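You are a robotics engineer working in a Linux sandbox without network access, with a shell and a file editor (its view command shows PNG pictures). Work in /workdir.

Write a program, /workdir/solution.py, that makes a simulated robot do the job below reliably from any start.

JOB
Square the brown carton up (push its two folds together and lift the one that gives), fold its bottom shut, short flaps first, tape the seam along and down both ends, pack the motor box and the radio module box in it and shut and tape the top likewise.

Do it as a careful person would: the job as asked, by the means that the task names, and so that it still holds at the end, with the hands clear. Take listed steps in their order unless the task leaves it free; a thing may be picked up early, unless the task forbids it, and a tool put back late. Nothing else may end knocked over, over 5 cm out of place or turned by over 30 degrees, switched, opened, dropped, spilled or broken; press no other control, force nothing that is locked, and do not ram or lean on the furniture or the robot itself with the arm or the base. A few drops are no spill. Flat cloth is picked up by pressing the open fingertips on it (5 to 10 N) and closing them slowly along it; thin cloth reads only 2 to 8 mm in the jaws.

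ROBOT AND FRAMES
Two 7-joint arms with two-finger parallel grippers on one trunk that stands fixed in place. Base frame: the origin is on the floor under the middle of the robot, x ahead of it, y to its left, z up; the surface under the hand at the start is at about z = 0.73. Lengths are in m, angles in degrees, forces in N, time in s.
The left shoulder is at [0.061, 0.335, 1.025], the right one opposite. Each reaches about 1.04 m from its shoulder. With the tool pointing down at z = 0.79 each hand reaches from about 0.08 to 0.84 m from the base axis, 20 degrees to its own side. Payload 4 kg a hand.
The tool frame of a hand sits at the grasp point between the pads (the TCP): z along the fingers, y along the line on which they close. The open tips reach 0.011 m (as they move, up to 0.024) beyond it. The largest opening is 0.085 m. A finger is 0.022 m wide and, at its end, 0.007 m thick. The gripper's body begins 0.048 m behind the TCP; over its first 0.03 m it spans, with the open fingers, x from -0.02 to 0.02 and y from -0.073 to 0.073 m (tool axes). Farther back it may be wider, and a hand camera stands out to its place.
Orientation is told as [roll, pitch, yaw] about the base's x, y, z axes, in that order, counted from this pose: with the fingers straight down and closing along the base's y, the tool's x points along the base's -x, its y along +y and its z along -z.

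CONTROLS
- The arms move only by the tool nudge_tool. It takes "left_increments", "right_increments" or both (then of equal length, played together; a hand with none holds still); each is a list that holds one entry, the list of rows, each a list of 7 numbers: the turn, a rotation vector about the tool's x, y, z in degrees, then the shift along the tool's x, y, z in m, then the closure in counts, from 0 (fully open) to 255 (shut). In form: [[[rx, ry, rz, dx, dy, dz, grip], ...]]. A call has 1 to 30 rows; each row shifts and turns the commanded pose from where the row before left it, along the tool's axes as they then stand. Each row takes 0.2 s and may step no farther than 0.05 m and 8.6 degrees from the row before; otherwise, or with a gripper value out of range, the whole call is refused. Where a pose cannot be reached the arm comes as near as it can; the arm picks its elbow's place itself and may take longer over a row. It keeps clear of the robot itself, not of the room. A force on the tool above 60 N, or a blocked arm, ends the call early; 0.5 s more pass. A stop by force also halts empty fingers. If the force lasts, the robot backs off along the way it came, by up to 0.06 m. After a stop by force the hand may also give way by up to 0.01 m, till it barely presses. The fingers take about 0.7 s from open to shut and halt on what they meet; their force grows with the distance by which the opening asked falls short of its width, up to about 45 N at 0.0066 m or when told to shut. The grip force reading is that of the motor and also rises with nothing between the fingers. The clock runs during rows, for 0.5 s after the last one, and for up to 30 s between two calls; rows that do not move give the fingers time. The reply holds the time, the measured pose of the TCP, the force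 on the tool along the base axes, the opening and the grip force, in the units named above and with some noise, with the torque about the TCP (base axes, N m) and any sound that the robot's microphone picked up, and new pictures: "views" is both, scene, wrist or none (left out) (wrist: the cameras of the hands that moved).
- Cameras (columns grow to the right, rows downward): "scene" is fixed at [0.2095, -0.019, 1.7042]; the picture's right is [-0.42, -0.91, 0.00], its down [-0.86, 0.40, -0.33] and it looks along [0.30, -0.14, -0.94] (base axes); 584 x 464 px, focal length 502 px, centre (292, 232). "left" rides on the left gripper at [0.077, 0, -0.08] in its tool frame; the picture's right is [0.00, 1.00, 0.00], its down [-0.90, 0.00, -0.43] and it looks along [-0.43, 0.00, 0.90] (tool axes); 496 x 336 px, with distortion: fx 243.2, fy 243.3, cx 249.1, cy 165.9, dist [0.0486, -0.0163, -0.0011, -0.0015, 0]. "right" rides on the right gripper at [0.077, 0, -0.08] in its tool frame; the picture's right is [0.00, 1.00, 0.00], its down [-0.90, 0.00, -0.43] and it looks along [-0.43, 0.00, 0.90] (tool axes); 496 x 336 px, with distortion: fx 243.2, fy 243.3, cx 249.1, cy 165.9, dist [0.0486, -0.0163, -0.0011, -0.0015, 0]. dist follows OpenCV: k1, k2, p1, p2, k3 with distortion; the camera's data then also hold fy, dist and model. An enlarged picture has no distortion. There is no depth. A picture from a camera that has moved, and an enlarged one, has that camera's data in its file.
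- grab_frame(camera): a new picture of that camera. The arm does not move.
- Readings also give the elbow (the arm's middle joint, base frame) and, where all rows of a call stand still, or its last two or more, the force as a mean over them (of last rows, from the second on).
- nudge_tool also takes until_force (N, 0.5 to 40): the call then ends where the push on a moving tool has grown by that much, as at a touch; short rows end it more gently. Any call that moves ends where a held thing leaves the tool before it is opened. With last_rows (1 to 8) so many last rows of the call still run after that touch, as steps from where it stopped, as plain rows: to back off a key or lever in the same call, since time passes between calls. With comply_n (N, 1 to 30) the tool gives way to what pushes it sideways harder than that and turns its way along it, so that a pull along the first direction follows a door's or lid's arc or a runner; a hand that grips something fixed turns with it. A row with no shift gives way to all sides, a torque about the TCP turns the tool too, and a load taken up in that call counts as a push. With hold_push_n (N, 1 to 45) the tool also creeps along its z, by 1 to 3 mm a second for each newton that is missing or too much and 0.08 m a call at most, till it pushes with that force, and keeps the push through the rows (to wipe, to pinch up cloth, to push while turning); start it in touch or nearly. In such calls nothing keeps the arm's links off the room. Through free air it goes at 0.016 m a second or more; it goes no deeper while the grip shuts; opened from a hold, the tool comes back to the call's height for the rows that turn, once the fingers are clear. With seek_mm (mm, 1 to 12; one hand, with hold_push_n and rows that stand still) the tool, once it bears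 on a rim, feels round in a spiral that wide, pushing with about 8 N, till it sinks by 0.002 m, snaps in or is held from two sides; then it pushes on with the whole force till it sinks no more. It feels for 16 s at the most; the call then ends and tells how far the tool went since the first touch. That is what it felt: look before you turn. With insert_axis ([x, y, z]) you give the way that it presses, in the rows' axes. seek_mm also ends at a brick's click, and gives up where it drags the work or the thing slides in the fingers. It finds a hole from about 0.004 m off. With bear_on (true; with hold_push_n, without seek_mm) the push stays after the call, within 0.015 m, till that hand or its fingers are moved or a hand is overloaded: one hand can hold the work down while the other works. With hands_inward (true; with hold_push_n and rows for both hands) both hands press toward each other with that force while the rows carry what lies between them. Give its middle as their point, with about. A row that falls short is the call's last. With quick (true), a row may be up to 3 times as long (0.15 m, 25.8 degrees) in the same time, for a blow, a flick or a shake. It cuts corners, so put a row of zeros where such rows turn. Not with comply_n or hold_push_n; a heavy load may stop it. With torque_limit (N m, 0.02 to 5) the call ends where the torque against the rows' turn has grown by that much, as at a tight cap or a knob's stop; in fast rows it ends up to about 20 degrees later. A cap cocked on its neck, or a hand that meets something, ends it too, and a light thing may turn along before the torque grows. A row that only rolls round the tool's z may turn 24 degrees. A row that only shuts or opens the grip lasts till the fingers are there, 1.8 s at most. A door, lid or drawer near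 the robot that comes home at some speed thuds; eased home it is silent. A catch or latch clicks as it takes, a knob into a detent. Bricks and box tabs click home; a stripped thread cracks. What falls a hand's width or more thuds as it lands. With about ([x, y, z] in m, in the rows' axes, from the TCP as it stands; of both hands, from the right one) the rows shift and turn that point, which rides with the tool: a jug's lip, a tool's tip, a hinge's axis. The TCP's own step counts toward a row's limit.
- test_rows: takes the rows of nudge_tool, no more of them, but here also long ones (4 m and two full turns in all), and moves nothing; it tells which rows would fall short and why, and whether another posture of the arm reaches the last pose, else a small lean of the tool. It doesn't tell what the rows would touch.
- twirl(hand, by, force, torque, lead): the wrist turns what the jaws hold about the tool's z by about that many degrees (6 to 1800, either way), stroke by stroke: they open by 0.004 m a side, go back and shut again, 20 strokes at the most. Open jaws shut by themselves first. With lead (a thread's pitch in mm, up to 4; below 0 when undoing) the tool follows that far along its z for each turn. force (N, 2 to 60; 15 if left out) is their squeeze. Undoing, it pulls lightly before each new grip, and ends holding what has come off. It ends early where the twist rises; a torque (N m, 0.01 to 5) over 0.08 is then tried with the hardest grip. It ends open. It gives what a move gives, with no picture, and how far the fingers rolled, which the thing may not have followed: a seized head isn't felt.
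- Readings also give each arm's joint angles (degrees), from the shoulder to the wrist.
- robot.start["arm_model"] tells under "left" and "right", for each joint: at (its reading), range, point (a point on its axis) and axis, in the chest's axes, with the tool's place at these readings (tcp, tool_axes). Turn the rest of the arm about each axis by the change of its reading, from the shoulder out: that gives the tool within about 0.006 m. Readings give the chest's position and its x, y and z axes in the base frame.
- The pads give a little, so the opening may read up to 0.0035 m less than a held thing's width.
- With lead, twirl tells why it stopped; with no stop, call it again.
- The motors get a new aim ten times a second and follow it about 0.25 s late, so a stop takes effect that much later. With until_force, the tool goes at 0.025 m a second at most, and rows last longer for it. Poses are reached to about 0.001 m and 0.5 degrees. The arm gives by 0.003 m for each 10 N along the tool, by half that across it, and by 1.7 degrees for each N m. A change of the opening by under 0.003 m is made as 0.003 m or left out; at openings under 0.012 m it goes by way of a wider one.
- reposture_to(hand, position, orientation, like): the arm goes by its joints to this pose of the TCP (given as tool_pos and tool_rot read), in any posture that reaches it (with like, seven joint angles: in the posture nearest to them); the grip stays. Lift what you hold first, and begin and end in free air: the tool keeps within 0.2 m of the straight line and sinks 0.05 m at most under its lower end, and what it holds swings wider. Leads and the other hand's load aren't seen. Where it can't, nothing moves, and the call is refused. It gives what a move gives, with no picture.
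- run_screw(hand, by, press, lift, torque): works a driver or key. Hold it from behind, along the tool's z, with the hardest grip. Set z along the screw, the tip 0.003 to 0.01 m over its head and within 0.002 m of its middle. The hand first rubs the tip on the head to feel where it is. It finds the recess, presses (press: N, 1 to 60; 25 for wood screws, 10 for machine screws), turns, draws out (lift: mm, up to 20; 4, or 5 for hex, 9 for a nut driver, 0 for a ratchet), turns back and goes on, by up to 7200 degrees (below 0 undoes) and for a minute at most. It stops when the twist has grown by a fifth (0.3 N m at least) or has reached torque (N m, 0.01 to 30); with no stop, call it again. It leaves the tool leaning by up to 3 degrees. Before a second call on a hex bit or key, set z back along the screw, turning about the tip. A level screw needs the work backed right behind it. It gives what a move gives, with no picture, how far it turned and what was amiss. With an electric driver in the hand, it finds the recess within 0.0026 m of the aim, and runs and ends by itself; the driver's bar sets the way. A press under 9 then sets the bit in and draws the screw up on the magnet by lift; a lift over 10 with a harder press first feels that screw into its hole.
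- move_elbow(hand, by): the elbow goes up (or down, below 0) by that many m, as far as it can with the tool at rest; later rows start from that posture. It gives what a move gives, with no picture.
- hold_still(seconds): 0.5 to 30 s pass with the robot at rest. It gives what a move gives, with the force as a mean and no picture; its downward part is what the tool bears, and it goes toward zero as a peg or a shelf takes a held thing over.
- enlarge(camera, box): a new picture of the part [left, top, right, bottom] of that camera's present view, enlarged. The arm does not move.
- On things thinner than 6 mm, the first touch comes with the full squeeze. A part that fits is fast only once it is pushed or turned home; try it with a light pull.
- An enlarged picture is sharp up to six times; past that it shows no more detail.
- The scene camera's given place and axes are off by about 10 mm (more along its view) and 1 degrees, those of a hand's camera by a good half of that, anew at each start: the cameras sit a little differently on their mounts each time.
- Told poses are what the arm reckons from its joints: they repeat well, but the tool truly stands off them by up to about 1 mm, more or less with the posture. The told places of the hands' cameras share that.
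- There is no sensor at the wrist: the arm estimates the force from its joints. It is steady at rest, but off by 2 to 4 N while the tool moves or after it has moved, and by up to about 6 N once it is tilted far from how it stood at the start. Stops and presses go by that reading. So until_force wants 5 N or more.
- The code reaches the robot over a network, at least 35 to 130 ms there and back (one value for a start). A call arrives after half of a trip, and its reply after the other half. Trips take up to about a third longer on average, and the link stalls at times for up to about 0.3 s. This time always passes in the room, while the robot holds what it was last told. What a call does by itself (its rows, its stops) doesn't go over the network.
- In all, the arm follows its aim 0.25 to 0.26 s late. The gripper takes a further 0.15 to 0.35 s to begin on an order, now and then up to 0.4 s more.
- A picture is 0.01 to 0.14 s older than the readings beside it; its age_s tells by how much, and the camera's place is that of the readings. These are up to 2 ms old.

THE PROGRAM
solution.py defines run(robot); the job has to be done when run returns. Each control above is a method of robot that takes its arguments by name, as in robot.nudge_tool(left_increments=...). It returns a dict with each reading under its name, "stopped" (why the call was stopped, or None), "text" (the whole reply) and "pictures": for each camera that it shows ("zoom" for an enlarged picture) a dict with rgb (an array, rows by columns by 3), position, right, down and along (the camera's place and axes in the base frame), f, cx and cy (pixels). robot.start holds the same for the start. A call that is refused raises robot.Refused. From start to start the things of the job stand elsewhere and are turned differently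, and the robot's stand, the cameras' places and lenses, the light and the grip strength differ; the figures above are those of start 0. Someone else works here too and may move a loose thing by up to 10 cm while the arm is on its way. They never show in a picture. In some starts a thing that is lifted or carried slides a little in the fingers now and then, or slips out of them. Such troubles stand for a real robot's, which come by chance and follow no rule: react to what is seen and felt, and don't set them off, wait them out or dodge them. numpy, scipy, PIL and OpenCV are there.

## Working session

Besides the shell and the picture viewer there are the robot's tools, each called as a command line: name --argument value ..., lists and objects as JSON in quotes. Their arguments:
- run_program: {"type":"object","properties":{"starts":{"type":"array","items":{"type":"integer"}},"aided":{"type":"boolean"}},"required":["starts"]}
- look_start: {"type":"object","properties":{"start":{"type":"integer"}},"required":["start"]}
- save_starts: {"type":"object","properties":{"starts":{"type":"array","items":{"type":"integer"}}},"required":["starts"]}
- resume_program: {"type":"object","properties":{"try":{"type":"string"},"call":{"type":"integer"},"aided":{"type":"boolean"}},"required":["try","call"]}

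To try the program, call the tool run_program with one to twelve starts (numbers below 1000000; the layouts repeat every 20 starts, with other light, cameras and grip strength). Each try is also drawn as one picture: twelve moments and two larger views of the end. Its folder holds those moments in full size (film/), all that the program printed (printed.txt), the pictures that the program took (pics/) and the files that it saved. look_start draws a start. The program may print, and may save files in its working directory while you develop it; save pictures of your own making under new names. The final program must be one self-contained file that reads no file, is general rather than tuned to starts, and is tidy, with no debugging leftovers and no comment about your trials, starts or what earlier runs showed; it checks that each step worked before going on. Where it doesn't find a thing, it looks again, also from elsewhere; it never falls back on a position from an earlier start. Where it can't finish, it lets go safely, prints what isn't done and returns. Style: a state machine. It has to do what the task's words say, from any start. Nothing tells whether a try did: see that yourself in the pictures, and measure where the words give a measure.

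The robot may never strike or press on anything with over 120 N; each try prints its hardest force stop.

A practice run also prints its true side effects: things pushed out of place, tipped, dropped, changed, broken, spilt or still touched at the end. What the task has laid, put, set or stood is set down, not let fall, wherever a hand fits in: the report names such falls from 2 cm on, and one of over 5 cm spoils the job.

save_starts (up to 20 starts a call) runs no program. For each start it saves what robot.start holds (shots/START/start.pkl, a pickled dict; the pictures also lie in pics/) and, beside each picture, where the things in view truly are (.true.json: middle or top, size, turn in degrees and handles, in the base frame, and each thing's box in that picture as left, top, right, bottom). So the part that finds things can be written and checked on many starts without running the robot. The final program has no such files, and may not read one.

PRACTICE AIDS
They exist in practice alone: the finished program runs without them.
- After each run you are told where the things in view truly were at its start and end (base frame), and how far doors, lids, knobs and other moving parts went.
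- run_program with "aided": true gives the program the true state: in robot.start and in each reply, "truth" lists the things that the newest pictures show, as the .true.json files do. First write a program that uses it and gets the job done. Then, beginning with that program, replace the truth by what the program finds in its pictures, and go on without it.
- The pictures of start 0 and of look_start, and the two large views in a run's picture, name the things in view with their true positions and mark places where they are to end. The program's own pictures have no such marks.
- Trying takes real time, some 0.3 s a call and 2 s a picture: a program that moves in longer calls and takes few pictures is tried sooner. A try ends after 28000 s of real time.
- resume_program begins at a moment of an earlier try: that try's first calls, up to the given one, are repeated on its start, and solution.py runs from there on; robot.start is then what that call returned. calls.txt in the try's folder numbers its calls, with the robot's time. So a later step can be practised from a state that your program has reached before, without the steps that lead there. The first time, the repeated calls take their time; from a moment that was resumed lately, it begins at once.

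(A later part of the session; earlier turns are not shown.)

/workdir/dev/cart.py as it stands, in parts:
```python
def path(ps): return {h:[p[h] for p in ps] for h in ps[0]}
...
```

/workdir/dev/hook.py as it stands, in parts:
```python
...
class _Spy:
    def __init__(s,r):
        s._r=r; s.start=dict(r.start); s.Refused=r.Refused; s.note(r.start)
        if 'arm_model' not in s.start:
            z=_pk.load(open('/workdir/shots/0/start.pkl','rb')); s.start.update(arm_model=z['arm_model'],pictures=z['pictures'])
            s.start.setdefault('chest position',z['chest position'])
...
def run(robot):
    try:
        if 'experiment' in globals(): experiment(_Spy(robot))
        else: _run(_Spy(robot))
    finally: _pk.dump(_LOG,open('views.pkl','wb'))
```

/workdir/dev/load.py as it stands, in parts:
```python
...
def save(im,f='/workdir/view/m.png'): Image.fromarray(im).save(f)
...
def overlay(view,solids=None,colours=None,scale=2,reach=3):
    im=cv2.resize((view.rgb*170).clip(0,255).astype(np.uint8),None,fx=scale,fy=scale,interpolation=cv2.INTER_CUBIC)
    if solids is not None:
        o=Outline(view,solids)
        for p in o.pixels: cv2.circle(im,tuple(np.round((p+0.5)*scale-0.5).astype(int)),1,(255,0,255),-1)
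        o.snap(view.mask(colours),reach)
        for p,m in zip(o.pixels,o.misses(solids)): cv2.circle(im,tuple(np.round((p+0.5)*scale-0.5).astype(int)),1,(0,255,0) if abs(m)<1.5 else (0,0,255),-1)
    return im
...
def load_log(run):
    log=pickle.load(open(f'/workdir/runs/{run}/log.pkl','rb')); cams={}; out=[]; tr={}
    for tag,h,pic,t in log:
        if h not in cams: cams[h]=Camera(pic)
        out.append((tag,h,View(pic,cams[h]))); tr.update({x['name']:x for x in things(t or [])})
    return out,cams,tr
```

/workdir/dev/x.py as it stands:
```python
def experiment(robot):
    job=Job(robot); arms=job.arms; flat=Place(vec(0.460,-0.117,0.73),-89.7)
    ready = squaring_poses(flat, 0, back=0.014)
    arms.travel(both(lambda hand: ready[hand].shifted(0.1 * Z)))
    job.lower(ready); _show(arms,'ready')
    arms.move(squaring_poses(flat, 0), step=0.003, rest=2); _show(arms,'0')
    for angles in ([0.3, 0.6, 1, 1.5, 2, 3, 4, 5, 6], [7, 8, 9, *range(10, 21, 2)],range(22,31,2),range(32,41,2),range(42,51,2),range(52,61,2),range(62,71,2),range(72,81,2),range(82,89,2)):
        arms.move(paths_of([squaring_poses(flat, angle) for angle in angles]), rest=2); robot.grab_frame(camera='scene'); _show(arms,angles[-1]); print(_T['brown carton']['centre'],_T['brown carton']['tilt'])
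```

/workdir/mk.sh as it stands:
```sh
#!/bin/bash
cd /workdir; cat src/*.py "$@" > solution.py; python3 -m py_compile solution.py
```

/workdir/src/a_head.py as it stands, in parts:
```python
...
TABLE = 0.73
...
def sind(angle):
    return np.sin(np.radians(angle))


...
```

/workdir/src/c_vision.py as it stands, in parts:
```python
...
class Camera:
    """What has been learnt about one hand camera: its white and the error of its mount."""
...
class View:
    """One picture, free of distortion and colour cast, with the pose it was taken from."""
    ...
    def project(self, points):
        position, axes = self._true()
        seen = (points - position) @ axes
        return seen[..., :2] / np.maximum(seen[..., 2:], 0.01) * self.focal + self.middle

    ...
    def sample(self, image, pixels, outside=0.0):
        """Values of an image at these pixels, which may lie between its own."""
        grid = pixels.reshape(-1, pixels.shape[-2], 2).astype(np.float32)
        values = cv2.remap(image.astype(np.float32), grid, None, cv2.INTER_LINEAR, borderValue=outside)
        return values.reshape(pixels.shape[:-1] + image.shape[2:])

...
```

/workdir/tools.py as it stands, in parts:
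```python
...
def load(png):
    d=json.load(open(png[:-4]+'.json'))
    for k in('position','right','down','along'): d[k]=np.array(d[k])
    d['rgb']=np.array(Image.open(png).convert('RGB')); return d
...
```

```bash
cd /workdir; python3 - <<'E'
s=open('dev/hook.py').read()
s=s.replace("if 'arm_model' not in s.start:\n            z=_pk.load(open('/workdir/shots/0/start.pkl','rb')); s.start.update(arm_model=z['arm_model'],pictures=z['pictures'])",
"if s.start['time_s']>0.5:\n            z=_pk.load(open('/workdir/shots/0/start.pkl','rb')); s.start.setdefault('arm_model',z['arm_model']); s.start.update(pictures=z['pictures'])")
open('dev/hook.py','w').write(s)
E
./mk.sh dev/hook.py dev/x.py
```

```text
(no output)
```

resume_program --try "046_start0" --call 124 --aided true

```text
start 0: the program ran to its end; ended at 268 s after 21 calls; force stops 0; side effects: carton is still touched; carton back is still touched; carton left is still touched; mended motor was dropped, not set down; picture: runs/049_start0/film.png
truly, at the start (base frame, m): brown carton middle [0.425, -0.204, 0.732], turned -88.0 degrees; motor box middle [0.496, 0.079, 0.75], turned 68.0 degrees; brown carton inside top [0.383, -0.205, 0.803], turned -88.0 degrees; radio module box middle [0.693, 0.027, 0.746], turned 99.0 degrees; brown carton back wall middle [0.429, -0.344, 0.741], turned to 178.0 degrees (shut 90.0, open 0.0); brown carton back top flap middle [0.513, -0.342, 0.741], turned to 0.0 degrees (shut 90.0, open 0.0); brown carton front top flap middle [0.509, -0.202, 0.732], turned to 0.0 degrees (shut 90.0, open 0.0); brown carton back bottom flap middle [0.345, -0.346, 0.741], turned to 0.0 degrees (shut 90.0, open 0.0); brown carton left wall middle [0.424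, -0.174, 0.738], turned to 2.0 degrees (shut 90.0, open 0.0); brown carton left top flap middle [0.504, -0.172, 0.738], turned to 0.0 degrees (shut 90.0, open 0.0); folded orange t-shirt middle [0.49, 0.268, 0.761], turned -89.0 degrees; brown carton front bottom flap middle [0.341, -0.206, 0.732], turned to 0.0 degrees (shut 90.0, open 0.0); brown carton left bottom flap middle [0.345, -0.176, 0.738], turned to 0.0 degrees (shut 90.0, open 0.0); carton leaflet middle [0.827, -0.284, 0.863], turned -94.0 degrees; red tape gun middle [0.511, -0.629, 0.759], turned 0.0 degrees
truly, at the end (base frame, m): brown carton middle [0.46, -0.148, 0.833], turned -86.0 degrees; motor box middle [0.436, 0.348, 0.799], turned -64.0 degrees; brown carton inside top [0.418, -0.219, 0.834], turned -86.0 degrees; radio module box middle [0.44, 0.351, 0.843], turned -14.0 degrees; brown carton left wall middle [0.46, -0.218, 0.943], turned to 95.8 degrees (shut 90.0, open 0.0); brown carton right wall middle [0.46, -0.22, 0.739], turned to 95.8 degrees (shut 90.0, open 0.0); brown carton back wall middle [0.46, -0.29, 0.849], turned to 84.2 degrees (shut 90.0, open 0.0); brown carton left top flap middle [0.54, -0.218, 0.943], turned to 0.0 degrees (shut 90.0, open 0.0); brown carton left bottom flap middle [0.38, -0.218, 0.943], turned to 0.0 degrees (shut 90.0, open 0.0); brown carton right top flap middle [0.54, -0.22, 0.739], turned to 0.2 degrees (shut 90.0, open 0.0); brown carton right bottom flap middle [0.38, -0.22, 0.74], turned to 1.3 degrees (shut 90.0, open 0.0); brown carton back top flap middle [0.544, -0.29, 0.849], turned to 0.0 degrees (shut 90.0, open 0.0); brown carton back bottom flap middle [0.376, -0.291, 0.849], turned to 0.0 degrees (shut 90.0, open 0.0); brown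 carton front top flap middle [0.544, -0.148, 0.833], turned to 0.1 degrees (shut 90.0, open 0.0); brown carton front bottom flap middle [0.376, -0.148, 0.833], turned to 0.0 degrees (shut 90.0, open 0.0); red tape gun middle [0.511, -0.629, 0.759], turned 0.0 degrees
truly, parts that move: brown carton back wall turns from 90 (shut) to 0 (open) degrees: 178 at the start, 84.2 to 178 on the way, 84.2 at the end; brown carton back top flap turns from 90 (shut) to 0 (open) degrees: 0 at the start, 0 to 0 on the way, 0 at the end; brown carton front top flap turns from 90 (shut) to 0 (open) degrees: 0 at the start, 0 to 0.1 on the way, 0.1 at the end; brown carton back bottom flap turns from 90 (shut) to 0 (open) degrees: 0 at the start, 0 to 0 on the way, 0 at the end; brown carton left wall turns from 90 (shut) to 0 (open) degrees: 2 at the start, 2 to 95.8 on the way, 95.8 at the end; brown carton left top flap turns from 90 (shut) to 0 (open) degrees: 0 at the start, 0 to 0 on the way, 0 at the end; brown carton front bottom flap turns from 90 (shut) to 0 (open) degrees: 0 at the start, 0 to 0 on the way, 0 at the end; brown carton left bottom flap turns from 90 (shut) to 0 (open) degrees: 0 at the start, 0 to 0 on the way, 0 at the end
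      ready l lag [ 0.2 -0.2  0. ] F [0.3 1.7 0. ] w 0.0396 r lag [ 0.4 -0.1 -0.5] F [-0.8  0.2 -0.1] w 0.0485 BBF0 BTF0 BW178 FBF0 FTF0 LBF0 LTF0 LW2 RBF0
      0 l lag [0.7 1.2 0.2] F [-0.9  5.1 -0.5] w 0.0399 r lag [ 0.5 -1.2  0. ] F [-0.1 -1.9  0.9] w 0.0485 BBF0 BTF0 BW178 FBF0 FTF0 LBF0 LTF0 LW2 RBF0
      6 l lag [ 1.2 19.8 -4.2] F [-0.9 27.7 -0.5] w 0.0429 r lag [ -1.  -15.5  -1.1] F [ -0.8 -26.9  -0.6] w 0.0485 BBF0 BTF0 BW178 FBF0 FTF0 LBF0 LTF0 LW2 RBF0
[0.459, -0.043, 0.742] 3
      20 l lag [ 1.1  9.6 -1.3] F [ 0.  17.   1.6] w 0.0416 r lag [-0.2 -8.2 -1.7] F [ -1.4 -15.3  -1.3] w 0.0485 BBF0 BTF0 BW178 FBF0 FTF0 LBF0 LTF0 LW2 RBF0
[0.459, -0.051, 0.775] 11
      30 l lag [ 2.  10.2 -0.3] F [ 0.5 19.   3.2] w 0.0419 r lag [ -1. -10.  -2.] F [ -0.7 -17.4  -3.2] w 0.0485 BBF0 BTF0 BW178 FBF0 FTF0 LBF0 LTF0 LW2 RBF0
[0.46, -0.06, 0.796] 16
      40 l lag [ 3.2 15.8  1.4] F [-0.4 28.   6.2] w 0.0429 r lag [ -0.3 -12.8  -2.1] F [  0.  -22.7  -2.9] w 0.0485 BBF0 BTF0 BW178 FBF0 FTF0 LBF0 LTF0 LW2 RBF0
[0.461, -0.07, 0.816] 21
      50 l lag [1.2 4.6 4.8] F [-1.7 12.6  9.4] w 0.0413 r lag [ 0.7 -6.8  0.2] F [ -1.4 -11.2  -0.5] w 0.0485 BBF0 BTF0 BW129 FBF0 FTF0 LBF0 LTF0 LW51 RBF1 RW51
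[0.46, -0.082, 0.806] 47
      60 l lag [0.9 4.4 7.3] F [-2.4 13.3 12.4] w 0.0409 r lag [ 0.7 -6.   0.2] F [ -0.7 -10.3  -0.6] w 0.0485 BBF0 BTF0 BW118 FBF0 FTF0 LBF0 LTF0 LW62 RBF1 RW62
[0.46, -0.096, 0.817] 57
      70 l lag [0.5 0.1 7.9] F [ 0.1  8.4 11.1] w 0.0419 r lag [ 0.7 -4.5 -0.1] F [-1.5 -7.8 -0.6] w 0.0485 BBF0 BTF0 BW103 FBF0 FTF0 LBF0 LTF0 LW77 RBF1 RW77
[0.46, -0.118, 0.828] 72
      80 l lag [ 0.6 -1.2  7.6] F [ 0.4  4.7 10.4] w 0.0419 r lag [ 0.4 -2.5 -0.7] F [-0.8 -3.7 -1.5] w 0.0485 BBF0 BTF0 BW92 FBF0 FTF0 LBF0 LTF0 LW88 RBF1 RW88
[0.46, -0.134, 0.832] 82
      88 l lag [ 0.1 -1.9  5.9] F [-0.4  3.6  9. ] w 0.0416 r lag [ 1.  -0.9 -1. ] F [ 0.6 -1.5 -1.1] w 0.0485 BBF0 BTF0 BW84 FBF0 FTF0 LBF0 LTF0 LW96 RBF1 RW96
[0.46, -0.148, 0.833] 89
```

```bash
cd /workdir; grep -l "right away" runs/*/printed.txt; for f in $(grep -l "right away" runs/*/printed.txt | tail -2); do echo $f; cut -c1-220 $f | head -40; done
```

```text
runs/016_start0/printed.txt
runs/017_start0/printed.txt
runs/016_start0/printed.txt
[1] down t=42.2 stop=None
    l [0.4633, 0.067, 0.7624] [19.9, -0.2, 178.8] err [0.5 0.1 0.6] 0.3 F [-1.2, 3.0, 1.1] M [-0.33, -0.32, 0.1] w 0.0399 0.1 q [12, 44, -13, 108, -25, 23, 2]
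    r [0.4562, -0.2972, 0.7527] [0.1, 0.0, 89.1] err [-0.2 -0.2 -0.6] 0.1 F [0.2, -0.3, 0.5] M [0.02, -0.12, 0.17] w 0.0488 0.1 q [4, 39, 0, 116, 0, 24, -96]
[2] a=0 t=44.4 stop=None
    l [0.4628, 0.0538, 0.7622] [19.7, -0.2, 178.9] err [0.3 0.9 0.4] 0.4 F [0.0, 4.7, 0.2] M [-0.16, -0.13, 0.04] w 0.0403 1.0 q [14, 44, -12, 107, -25, 23, 1]
    r [0.4565, -0.2846, 0.7529] [0.0, 0.1, 89.1] err [-0.2 -1.6 -0.4] 0.1 F [-0.8, -2.7, -1.0] M [-0.06, -0.24, 0.2] w 0.0488 0.7 q [6, 39, 0, 115, 0, 24, -97]
    T: [0.461, -0.034, 0.732] -91.0 0 BBF 0; BTF 0; BW 178; FBF 0; FTF 0; LBF 0; LTF 0; LW 2
[3] a=20 t=49.3 stop=None
    l [0.4639, 0.0447, 0.8249] [18.7, -0.3, 179.2] err [1.7 8.3 0. ] 1.3 F [-0.8, 17.0, 1.8] M [0.15, -0.13, -0.23] w 0.0416 7.7 q [18, 37, -8, 104, -22, 33, -5]
    r [0.4557, -0.2864, 0.7512] [0.1, 0.6, 88.8] err [-1.  -7.7 -2.1] 0.6 F [-0.1, -14.1, -3.2] M [-0.34, 0.04, 0.35] w 0.0488 0.3 q [7, 39, 0, 115, 0, 24, -97]
    T: [0.462, -0.038, 0.776] -91.0 11 BBF 0; BTF 0; BW 178; FBF 0; FTF 0; LBF 0; LTF 0; LW 2
[4] a=60 t=53.3 stop=stopped in row 18 (left hand): the force on the tool passed its limit at 60 N (the readings are from after the stop); the commanded pose is now the measured one
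    l [0.4634, -0.0179, 0.9111] [18.4, 0.0, 178.8] err [0. 0. 0.] 0.0 F [-1.5, 2.9, 0.5] M [0.01, -0.16, -0.03] w 0.0403 0.0 q [28, 31, -4, 93, -18, 47, -19]
    r [0.4563, -0.2925, 0.7525] [-0.3, -5.3, 88.7] err [0. 0. 0.] 0.0 F [0.3, -1.4, -0.7] M [0.01, 0.18, 0.13] w 0.0488 0.1 q [-3, 40, -6, 116, -2, 23, -90]
    > stops so far: 1, the hardest at 60 N
    T: [0.463, -0.07, 0.808] -91.0 48 BBF 0; BTF -0; BW 129; FBF -0; FTF 0; LBF 0; LTF -0; LW 51; RBF 0; RW 51
[5] a=88 t=57.4 stop=None
    l [0.4611, -0.1384, 0.9537] [20.7, 0.3, 179.2] err [ 1.9 -1.3  6.5] 0.8 F [0.7, 3.3, 8.6] M [-0.18, 0.01, 0.16] w 0.0413 3.4 q [40, 36, -3, 76, -16, 54, -33]
    r [0.457, -0.2937, 0.7551] [0.0, -24.0, 88.8] err [ 0.5  0.1 -0.8] 0.2 F [-0.4, -3.2, -1.5] M [-0.03, -0.24, -0.02] w 0.0488 0.1 q [-31, 47, -26, 114, -9, 26, -70]
    > stops so far: 1, the hardest at 60 N
    T: [0.462, -0.134, 0.833] -86.0 90 BBF 0; BTF -0; BW 84; FBF -0; FTF 0; LBF 0; LTF -0; LW 96; RBF 0; RW 96
[6] right away t=60.0 stop=None
    l [0.4604, -0.1386, 0.9513] [20.6, 0.3, 179.2] err [ 1.2 -1.5  4.1] 0.7 F [1.8, 3.6, 6.0] M [-0.21, 0.12, -0.02] w 0.0413 1.7 q [40, 36, -3, 76, -16, 54, -33]
    r [0.453, -0.5135, 0.9047] [0.3, -0.2, 89.9] err [ 0.4  0.3 -1.2] 0.4 F [0.2, 0.5, 0.4] M [-0.03, -0.01, 0.09] w 0.0488 0.0 q [-37, 27, -17, 100, 9, 54, -73]
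    > stops so far: 1, the hardest at 60 N
    T: [0.461, -0.136, 0.833] -87.0 90 BBF 0; BTF -0; BW 90; FBF -0; FTF 0; LBF 0; LTF -0; LW 90; RBF 0; RW 90
[7] a=110 t=63.5 stop=None
    l [0.4585, -0.2082, 0.9392] [20.7, 0.2, 179.1] err [ 0.5 -1.6  3.9] 0.7 F [1.5, 1.3, 5.2] M [-0.25, 0.12, -0.06] w 0.0413 1.0 q [46, 43, -1, 65, -15, 56, -39]
    r [0.453, -0.5136, 0.9049] [0.3, -0.2, 89.9] err [ 0.4  0.2 -1. ] 0.4 F [0.2, 0.5, 0.4] M [-0.02, 0.01, 0.09] w 0.0488 0.1 q [-37, 27, -17, 100, 9, 54, -73]
    > stops so far: 1, the hardest at 60 N
    T: [0.46, -0.172, 0.828] 89.0 110 BBF 0; BTF -0; BW 70; FBF -0; FTF 0; LBF 0; LTF -0; LW 110; RBF 0; RW 110
[8] a=130 t=65.7 stop=stopped in row 9 (left hand): the held thing left the tool; the commanded pose is now the measured one
    l [0.4569, -0.2523, 0.9088] [20.4, 0.0, 179.1] err [0. 0. 0.] 0.0 F [-0.5, 1.3, 2.8] M [0.0, 0.0, 0.09] w 0.0409 0.1 q [49, 49, -1, 58, -14, 57, -42]
    r [0.453, -0.5136, 0.9049] [0.3, -0.2, 89.9] err [ 0.4  0.2 -1. ] 0.4 F [0.3, 0.6, 0.4] M [-0.04, 0.02, 0.09] w 0.0488 0.1 q [-37, 27, -17, 100, 9, 54, -73]
    > stops so far: 1, the hardest at 60 N
    T: [0.459, -0.187, 0.813] 89.0 129 BBF 0; BTF -0; BW 51; FBF -0; FTF 0; LBF 0; LTF -0; LW 129; RBF 0; RW 110
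[9] a=146 t=68.5 stop=None
    l [0.4574, -0.2859, 0.861] [20.0, 0.0, 179.0] err [ 0.8 -0.3  1.8] 0.0 F [1.2, 2.0, 2.5] M [-0.14, 0.16, -0.17] w 0.0399 0.1 q [51, 56, 0, 52, -14, 55, -44]
    r [0.453, -0.5136, 0.9049] [0.3, -0.2, 89.9] err [ 0.4  0.2 -1. ] 0.4 F [0.3, 0.8, 0.3] M [-0.08, -0.02, 0.09] w 0.0488 0.1 q [-37, 27, -17, 100, 9, 54, -73]
    > stops so far: 1, the hardest at 60 N
runs/017_start0/printed.txt
[1] down t=42.2 stop=None
    l [0.4634, 0.0668, 0.7624] [19.8, -0.1, 179.0] err [ 0.6 -0.1  0.6] 0.2 F [-1.3, 2.7, 0.3] M [-0.29, -0.37, 0.14] w 0.0399 0.1 q [12, 44, -12, 108, -25, 23, 2]
    r [0.4561, -0.2974, 0.7526] [0.1, 0.0, 89.0] err [-0.3 -0.4 -0.7] 0.1 F [0.3, -0.2, 0.2] M [0.0, -0.13, 0.16] w 0.0488 0.1 q [4, 39, 0, 116, 0, 24, -96]
[2] a=0 t=44.5 stop=None
    l [0.4626, 0.0538, 0.7621] [19.5, -0.1, 179.0] err [0.1 0.9 0.3] 0.5 F [-0.4, 5.6, 0.2] M [-0.13, -0.06, 0.03] w 0.0403 1.3 q [14, 44, -12, 107, -25, 23, 0]
    r [0.4564, -0.2844, 0.7531] [0.0, 0.1, 89.0] err [-0.3 -1.4 -0.2] 0.1 F [-1.0, -2.7, -0.2] M [-0.05, -0.29, 0.13] w 0.0488 0.6 q [6, 39, 0, 115, 0, 24, -97]
    T: [0.461, -0.033, 0.732] -91.0 0 BBF 0; BTF 0; BW 178; FBF 0; FTF 0; LBF 0; LTF 0; LW 2; RBF 0; RTF 0; RW 2
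[3] a=6 t=47.5 stop=None
    l [0.465, 0.0524, 0.7788] [17.4, -0.3, 179.6] err [ 2.8 18.2 -2.4] 2.7 F [0.2, 29.4, 1.4] M [0.83, 0.08, -0.32] w 0.0436 15.3 q [18, 42, -8, 105, -23, 27, -3]
    r [0.4553, -0.2815, 0.7514] [0.2, 1.4, 88.4] err [ -1.7 -16.3  -1.9] 1.5 F [-0.4, -28.4, -1.3] M [-0.44, -0.11, 0.39] w 0.0488 0.4 q [9, 40, 1, 115, 0, 24, -99]
    T: [0.463, -0.031, 0.74] -92.0 5 BBF 0; BTF 0; BW 174; FBF 0; FTF 0; LBF 0; LTF 0; LW 6; RBF 0; RTF 0; RW 6
[4] a=20 t=50.5 stop=None
    l [0.4637, 0.0429, 0.8255] [18.8, -0.1, 179.3] err [1.5 7.5 0.6] 1.2 F [0.1, 13.4, 1.0] M [0.19, 0.08, -0.26] w 0.0416 6.4 q [19, 36, -8, 104, -23, 33, -5]
    r [0.4556, -0.2844, 0.7518] [0.1, 0.5, 88.7] err [-1.1 -6.7 -1.5] 0.6 F [-1.0, -12.1, -2.6] M [-0.25, -0.16, 0.12] w 0.0488 0.5 q [7, 39, 0, 115, 0, 24, -98]
    T: [0.462, -0.037, 0.763] -91.0 18 BBF 0; BTF 0; BW 160; FBF 0; FTF 0; LBF 0; LTF 0; LW 20; RBF 0; RTF 0; RW 20
[5] a=60 t=55.8 stop=None
    l [0.4626, -0.0441, 0.9308] [19.0, 0.1, 179.2] err [1.9 4.6 9.1] 1.0 F [-1.4, 13.0, 15.5] M [0.3, 0.19, -0.09] w 0.0413 4.9 q [31, 31, -3, 89, -18, 49, -23]
    r [0.4559, -0.2924, 0.7544] [0.1, -10.3, 88.7] err [-0.7 -5.3 -0.6] 0.5 F [-0.9, -9.6, -1.1] M [-0.17, -0.08, -0.08] w 0.0488 0.1 q [-11, 41, -12, 116, -5, 23, -84]
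    T: [0.462, -0.082, 0.817] -92.0 58 BBF 0; BTF 0; BW 118; FBF 0; FTF 0; LBF 0; LTF 0; LW 62; RBF 0; RTF 0; RW 62
[6] a=88 t=59.9 stop=None
    l [0.4602, -0.1383, 0.9542] [20.2, 0.4, 179.2] err [ 1.  -1.2  6.5] 0.5 F [0.2, 1.5, 6.8] M [-0.01, 0.16, -0.12] w 0.0413 2.0 q [40, 36, -2, 76, -16, 54, -33]
    r [0.4562, -0.2941, 0.7551] [0.1, -23.7, 88.9] err [-0.3 -0.3 -0.8] 0.3 F [-0.1, -1.8, -1.3] M [0.1, -0.13, -0.29] w 0.0488 0.1 q [-31, 47, -27, 114, -7, 26, -72]
    T: [0.46, -0.134, 0.833] -83.0 90 BBF 0; BTF 0; BW 84; FBF 0; FTF 0; LBF 0; LTF 0; LW 96; RBF 0; RTF 0; RW 96
[7] right away t=62.5 stop=None
    l [0.46, -0.1379, 0.9516] [19.9, 0.3, 179.2] err [ 0.8 -0.8  3.9] 0.4 F [0.5, 1.3, 4.3] M [-0.03, -0.08, -0.05] w 0.0416 0.6 q [40, 36, -2, 76, -16, 54, -33]
    r [0.4526, -0.5143, 0.9053] [0.0, -0.1, 90.0] err [-0.  -0.5 -0.6] 0.1 F [-0.9, 0.5, 0.2] M [-0.07, -0.1, 0.04] w 0.0488 0.0 q [-37, 27, -17, 100, 10, 53, -74]
    T: [0.46, -0.135, 0.834] -26.0 90 BBF 0; BTF 0; BW 90; FBF 0; FTF 0; LBF 0; LTF 0; LW 90; RBF 0; RTF 0; RW 90
[8] a=110 t=66.0 stop=None
    l [0.458, -0.2085, 0.9393] [19.9, 0.3, 179.2] err [ 0.  -1.2  2. ] 0.4 F [0.8, 1.6, 2.0] M [-0.04, 0.06, 0.03] w 0.0413 0.0 q [46, 43, -1, 64, -14, 57, -40]
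    T: [0.459, -0.171, 0.828] 88.0 111 BBF 0; BTF 0; BW 69; FBF 0; FTF 0; LBF 0; LTF 0; LW 111; RBF 0; RTF 0; RW 111
[9] a=130 t=69.2 stop=None
    l [0.4566, -0.2636, 0.906] [20.1, 0.3, 179.2] err [-0.4 -2.8  3.5] 0.4 F [1.3, -0.4, 2.9] M [-0.16, -0.01, -0.13] w 0.0413 0.0 q [50, 51, 0, 55, -14, 58, -43]
    T: [0.458, -0.198, 0.812] 89.0 129 BBF 0; BTF 0; BW 51; FBF 0; FTF 0; LBF 0; LTF 0; LW 129; RBF 0; RTF 0; RW 129
[10] a=139 t=72.8 stop=None
    l [0.4571, -0.2819, 0.8894] [20.9, 0.4, 179.2] err [ 0.4 -3.3  8.9] 1.0 F [1.1, 0.0, 10.5] M [-0.29, 0.17, -0.08] w 0.0422 1.0 q [51, 53, 0, 53, -14, 56, -44]
    T: [0.458, -0.203, 0.811] 90.0 140 BBF 0; BTF 0; BW 45; FBF 0; FTF 0; LBF 0; LTF 0; LW 135; RBF 0; RTF 0; RW 135
[11] a=120 t=76.0 stop=None
    l [0.4575, -0.2371, 0.923] [20.1, 0.1, 179.2] err [ 0.  -1.1  0.5] 0.2 F [-0.2, 1.2, 1.2] M [-0.25, -0.13, 0.04] w 0.0403 0.1 q [48, 47, -1, 60, -14, 57, -42]
    T: [0.458, -0.17, 0.816] 90.0 125 BBF 0; BTF 0; BW 55; FBF 0; FTF 0; LBF 0; LTF 0; LW 125; RBF 0; RTF 0; RW 125
[12] a=100 t=79.3 stop=None
```

View /workdir/runs/049_start0/film.png

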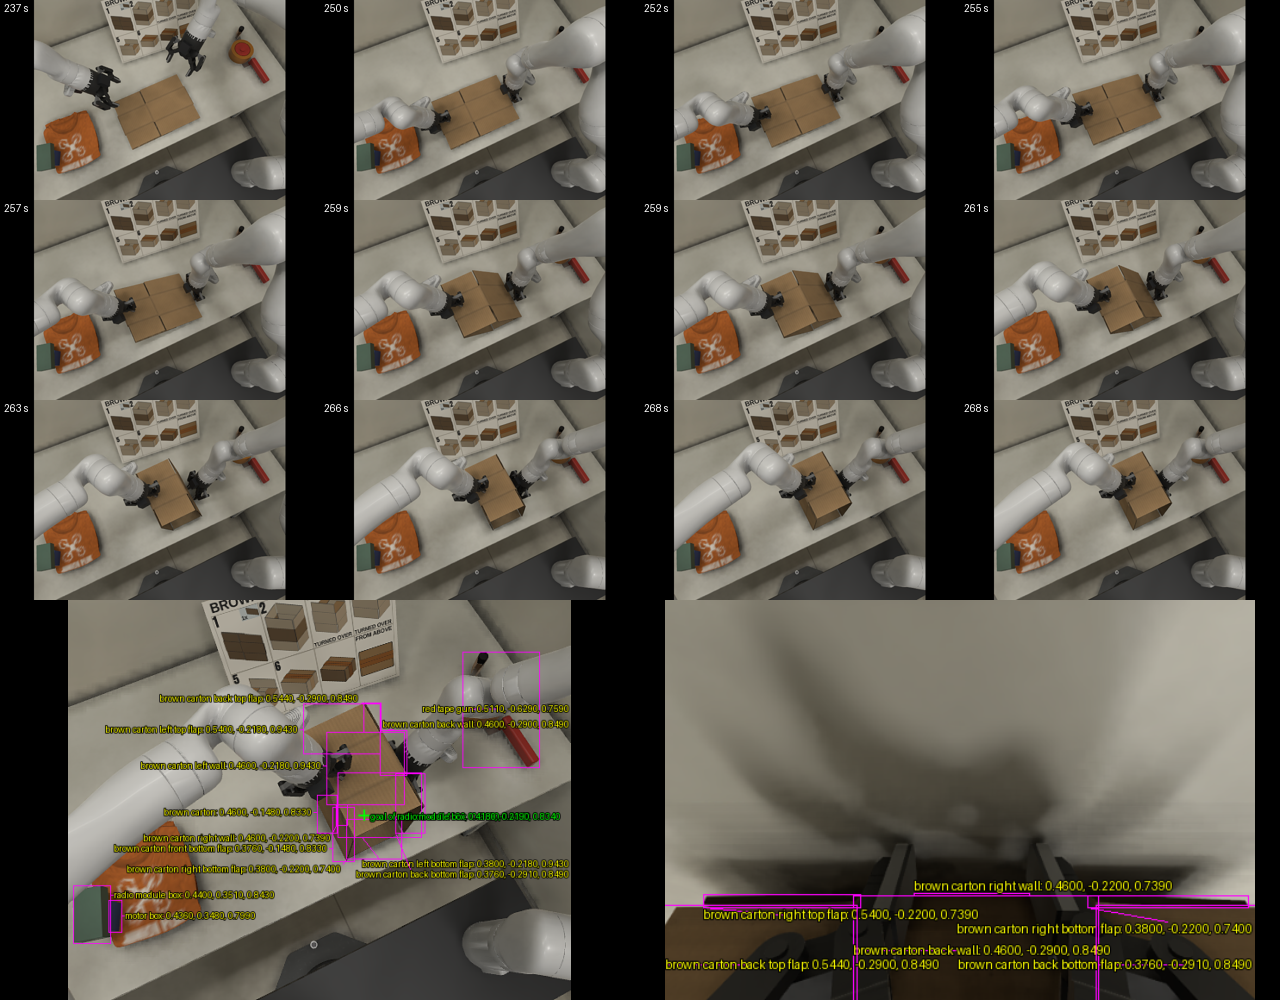

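```bash
cd /workdir; cat > dev/t8.py <<'E'
exec(open('/workdir/dev/load.py').read())
import warnings; warnings.simplefilter('ignore')
def load_views(run,lo=0,hi=9999):
    log=pickle.load(open(f'/workdir/runs/{run}/views.pkl','rb')); i=int(run.split('start')[1])%20
    cams={}; out=[]
    for n,h,pic in log:
        if h not in cams: cams[h]=Camera(pic)
        if lo<=n<=hi: out.append(View(pic,cams[h]))
    return out
def prof(views):
    xs = np.arange(0.12, 0.45, 0.004)
    grid = np.array([[(x, y, TABLE) for x in xs] for y in np.arange(-0.45, 0.45, 0.02)])
    jumps = []
    for view in views:
        pixels = view.project(grid)
        light = np.log(view.sample(view.light, pixels, 1))
        light[view.sample(view.hidden, pixels, 1) > 0] = np.nan
        jumps.append((light[:, 3:] - light[:, :-3]))
    jumps = np.vstack(jumps + [np.zeros((10, len(xs) - 3))])
    p=np.nanpercentile(jumps, 35, axis=0)
    print(' '.join(f'{x+0.006:.3f}:{v:.2f}' for x,v in zip(xs,p) if v>0.04))
if __name__=='__main__':
    vs=load_views('046_start0',15,38); prof(vs); save(grid([overlay(v,scale=1) for v in vs],4))
    for r in('044_start1','045_start7','045_start8','045_start10','045_start12'):
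        L,c,tr=load_log(r); print(r,len(L)); prof([v for t,h,v in L][:12])
E
python3 dev/t8.py
```

```text
0.194:0.07 0.286:0.15 0.290:0.17 0.294:0.04
044_start1 20
0.182:0.08 0.186:0.23 0.190:0.15
045_start7 20
0.182:0.24 0.186:0.43 0.190:0.26
045_start8 20

045_start10 20
0.290:0.08 0.294:0.06
045_start12 20
0.290:0.06
```

View /workdir/view/m.png

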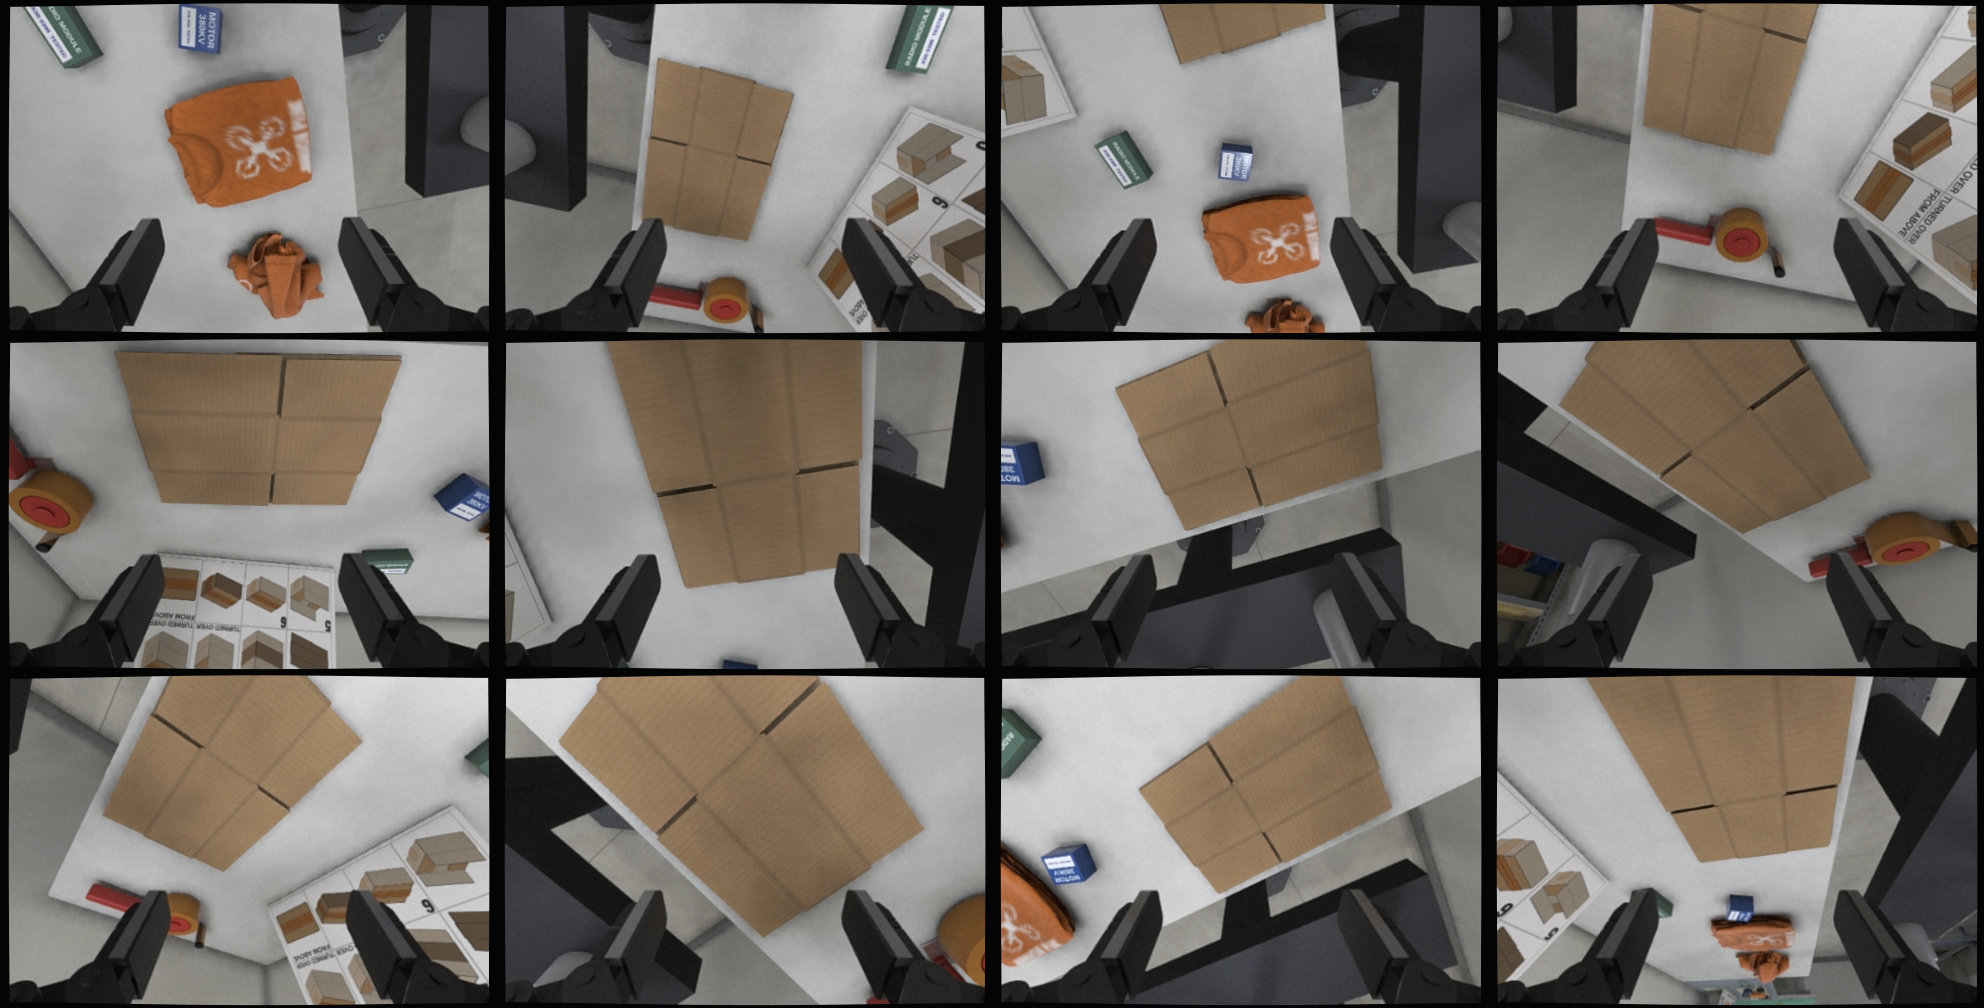

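```bash
cd /workdir; cat > dev/t9.py <<'E'
import sys; sys.path.insert(0,'dev')
from t8 import *
def edge(views):
    xs = np.arange(0.12, 0.45, 0.004)
    res=[]
    for skew in (-2,-1,0,1,2):
        grid = np.array([[(x + y*sind(skew), y, TABLE) for x in xs] for y in np.arange(-0.45, 0.45, 0.02)])
        rises = []
        for view in views:
            pixels = view.project(grid)
            light = view.sample(view.light, pixels)*(view.sample(view.hidden, pixels, 1) == 0)
            rises.append((light[:, 3:] > 1.08*light[:, :-3])&(light[:,:-3]>0)&(light[:,3:]>0.7))
        res.append(np.vstack(rises).sum(axis=0))
    res=np.array(res); p=res.max(axis=0); k=p.argmax()
    q=p.copy(); q[max(0,k-5):k+6]=0
    print(f'{xs[k]+0.006:.3f}',p[k],res[:,k].argmax()-2,'second',f'{xs[q.argmax()]+0.006:.3f}',q.max())
edge(load_views('046_start0',15,38))
for r in('044_start1','045_start7','045_start8','045_start10','045_start12'):
    L,c,tr=load_log(r); print(r,tr['folded orange t-shirt']['centre'][0]-0.205,end=' '); edge([v for t,h,v in L][:12])
E
python3 dev/t9.py
```

```text
0.286 205 -1 second 0.194 57
044_start1 0.18800000000000003 0.186 74 0 second 0.438 39
045_start7 0.18800000000000003 0.190 75 0 second 0.442 73
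045_start8 0.23800000000000002 0.242 100 0 second 0.194 44
045_start10 0.28800000000000003 0.290 98 0 second 0.314 37
045_start12 0.28800000000000003 0.294 111 -1 second 0.318 34
```

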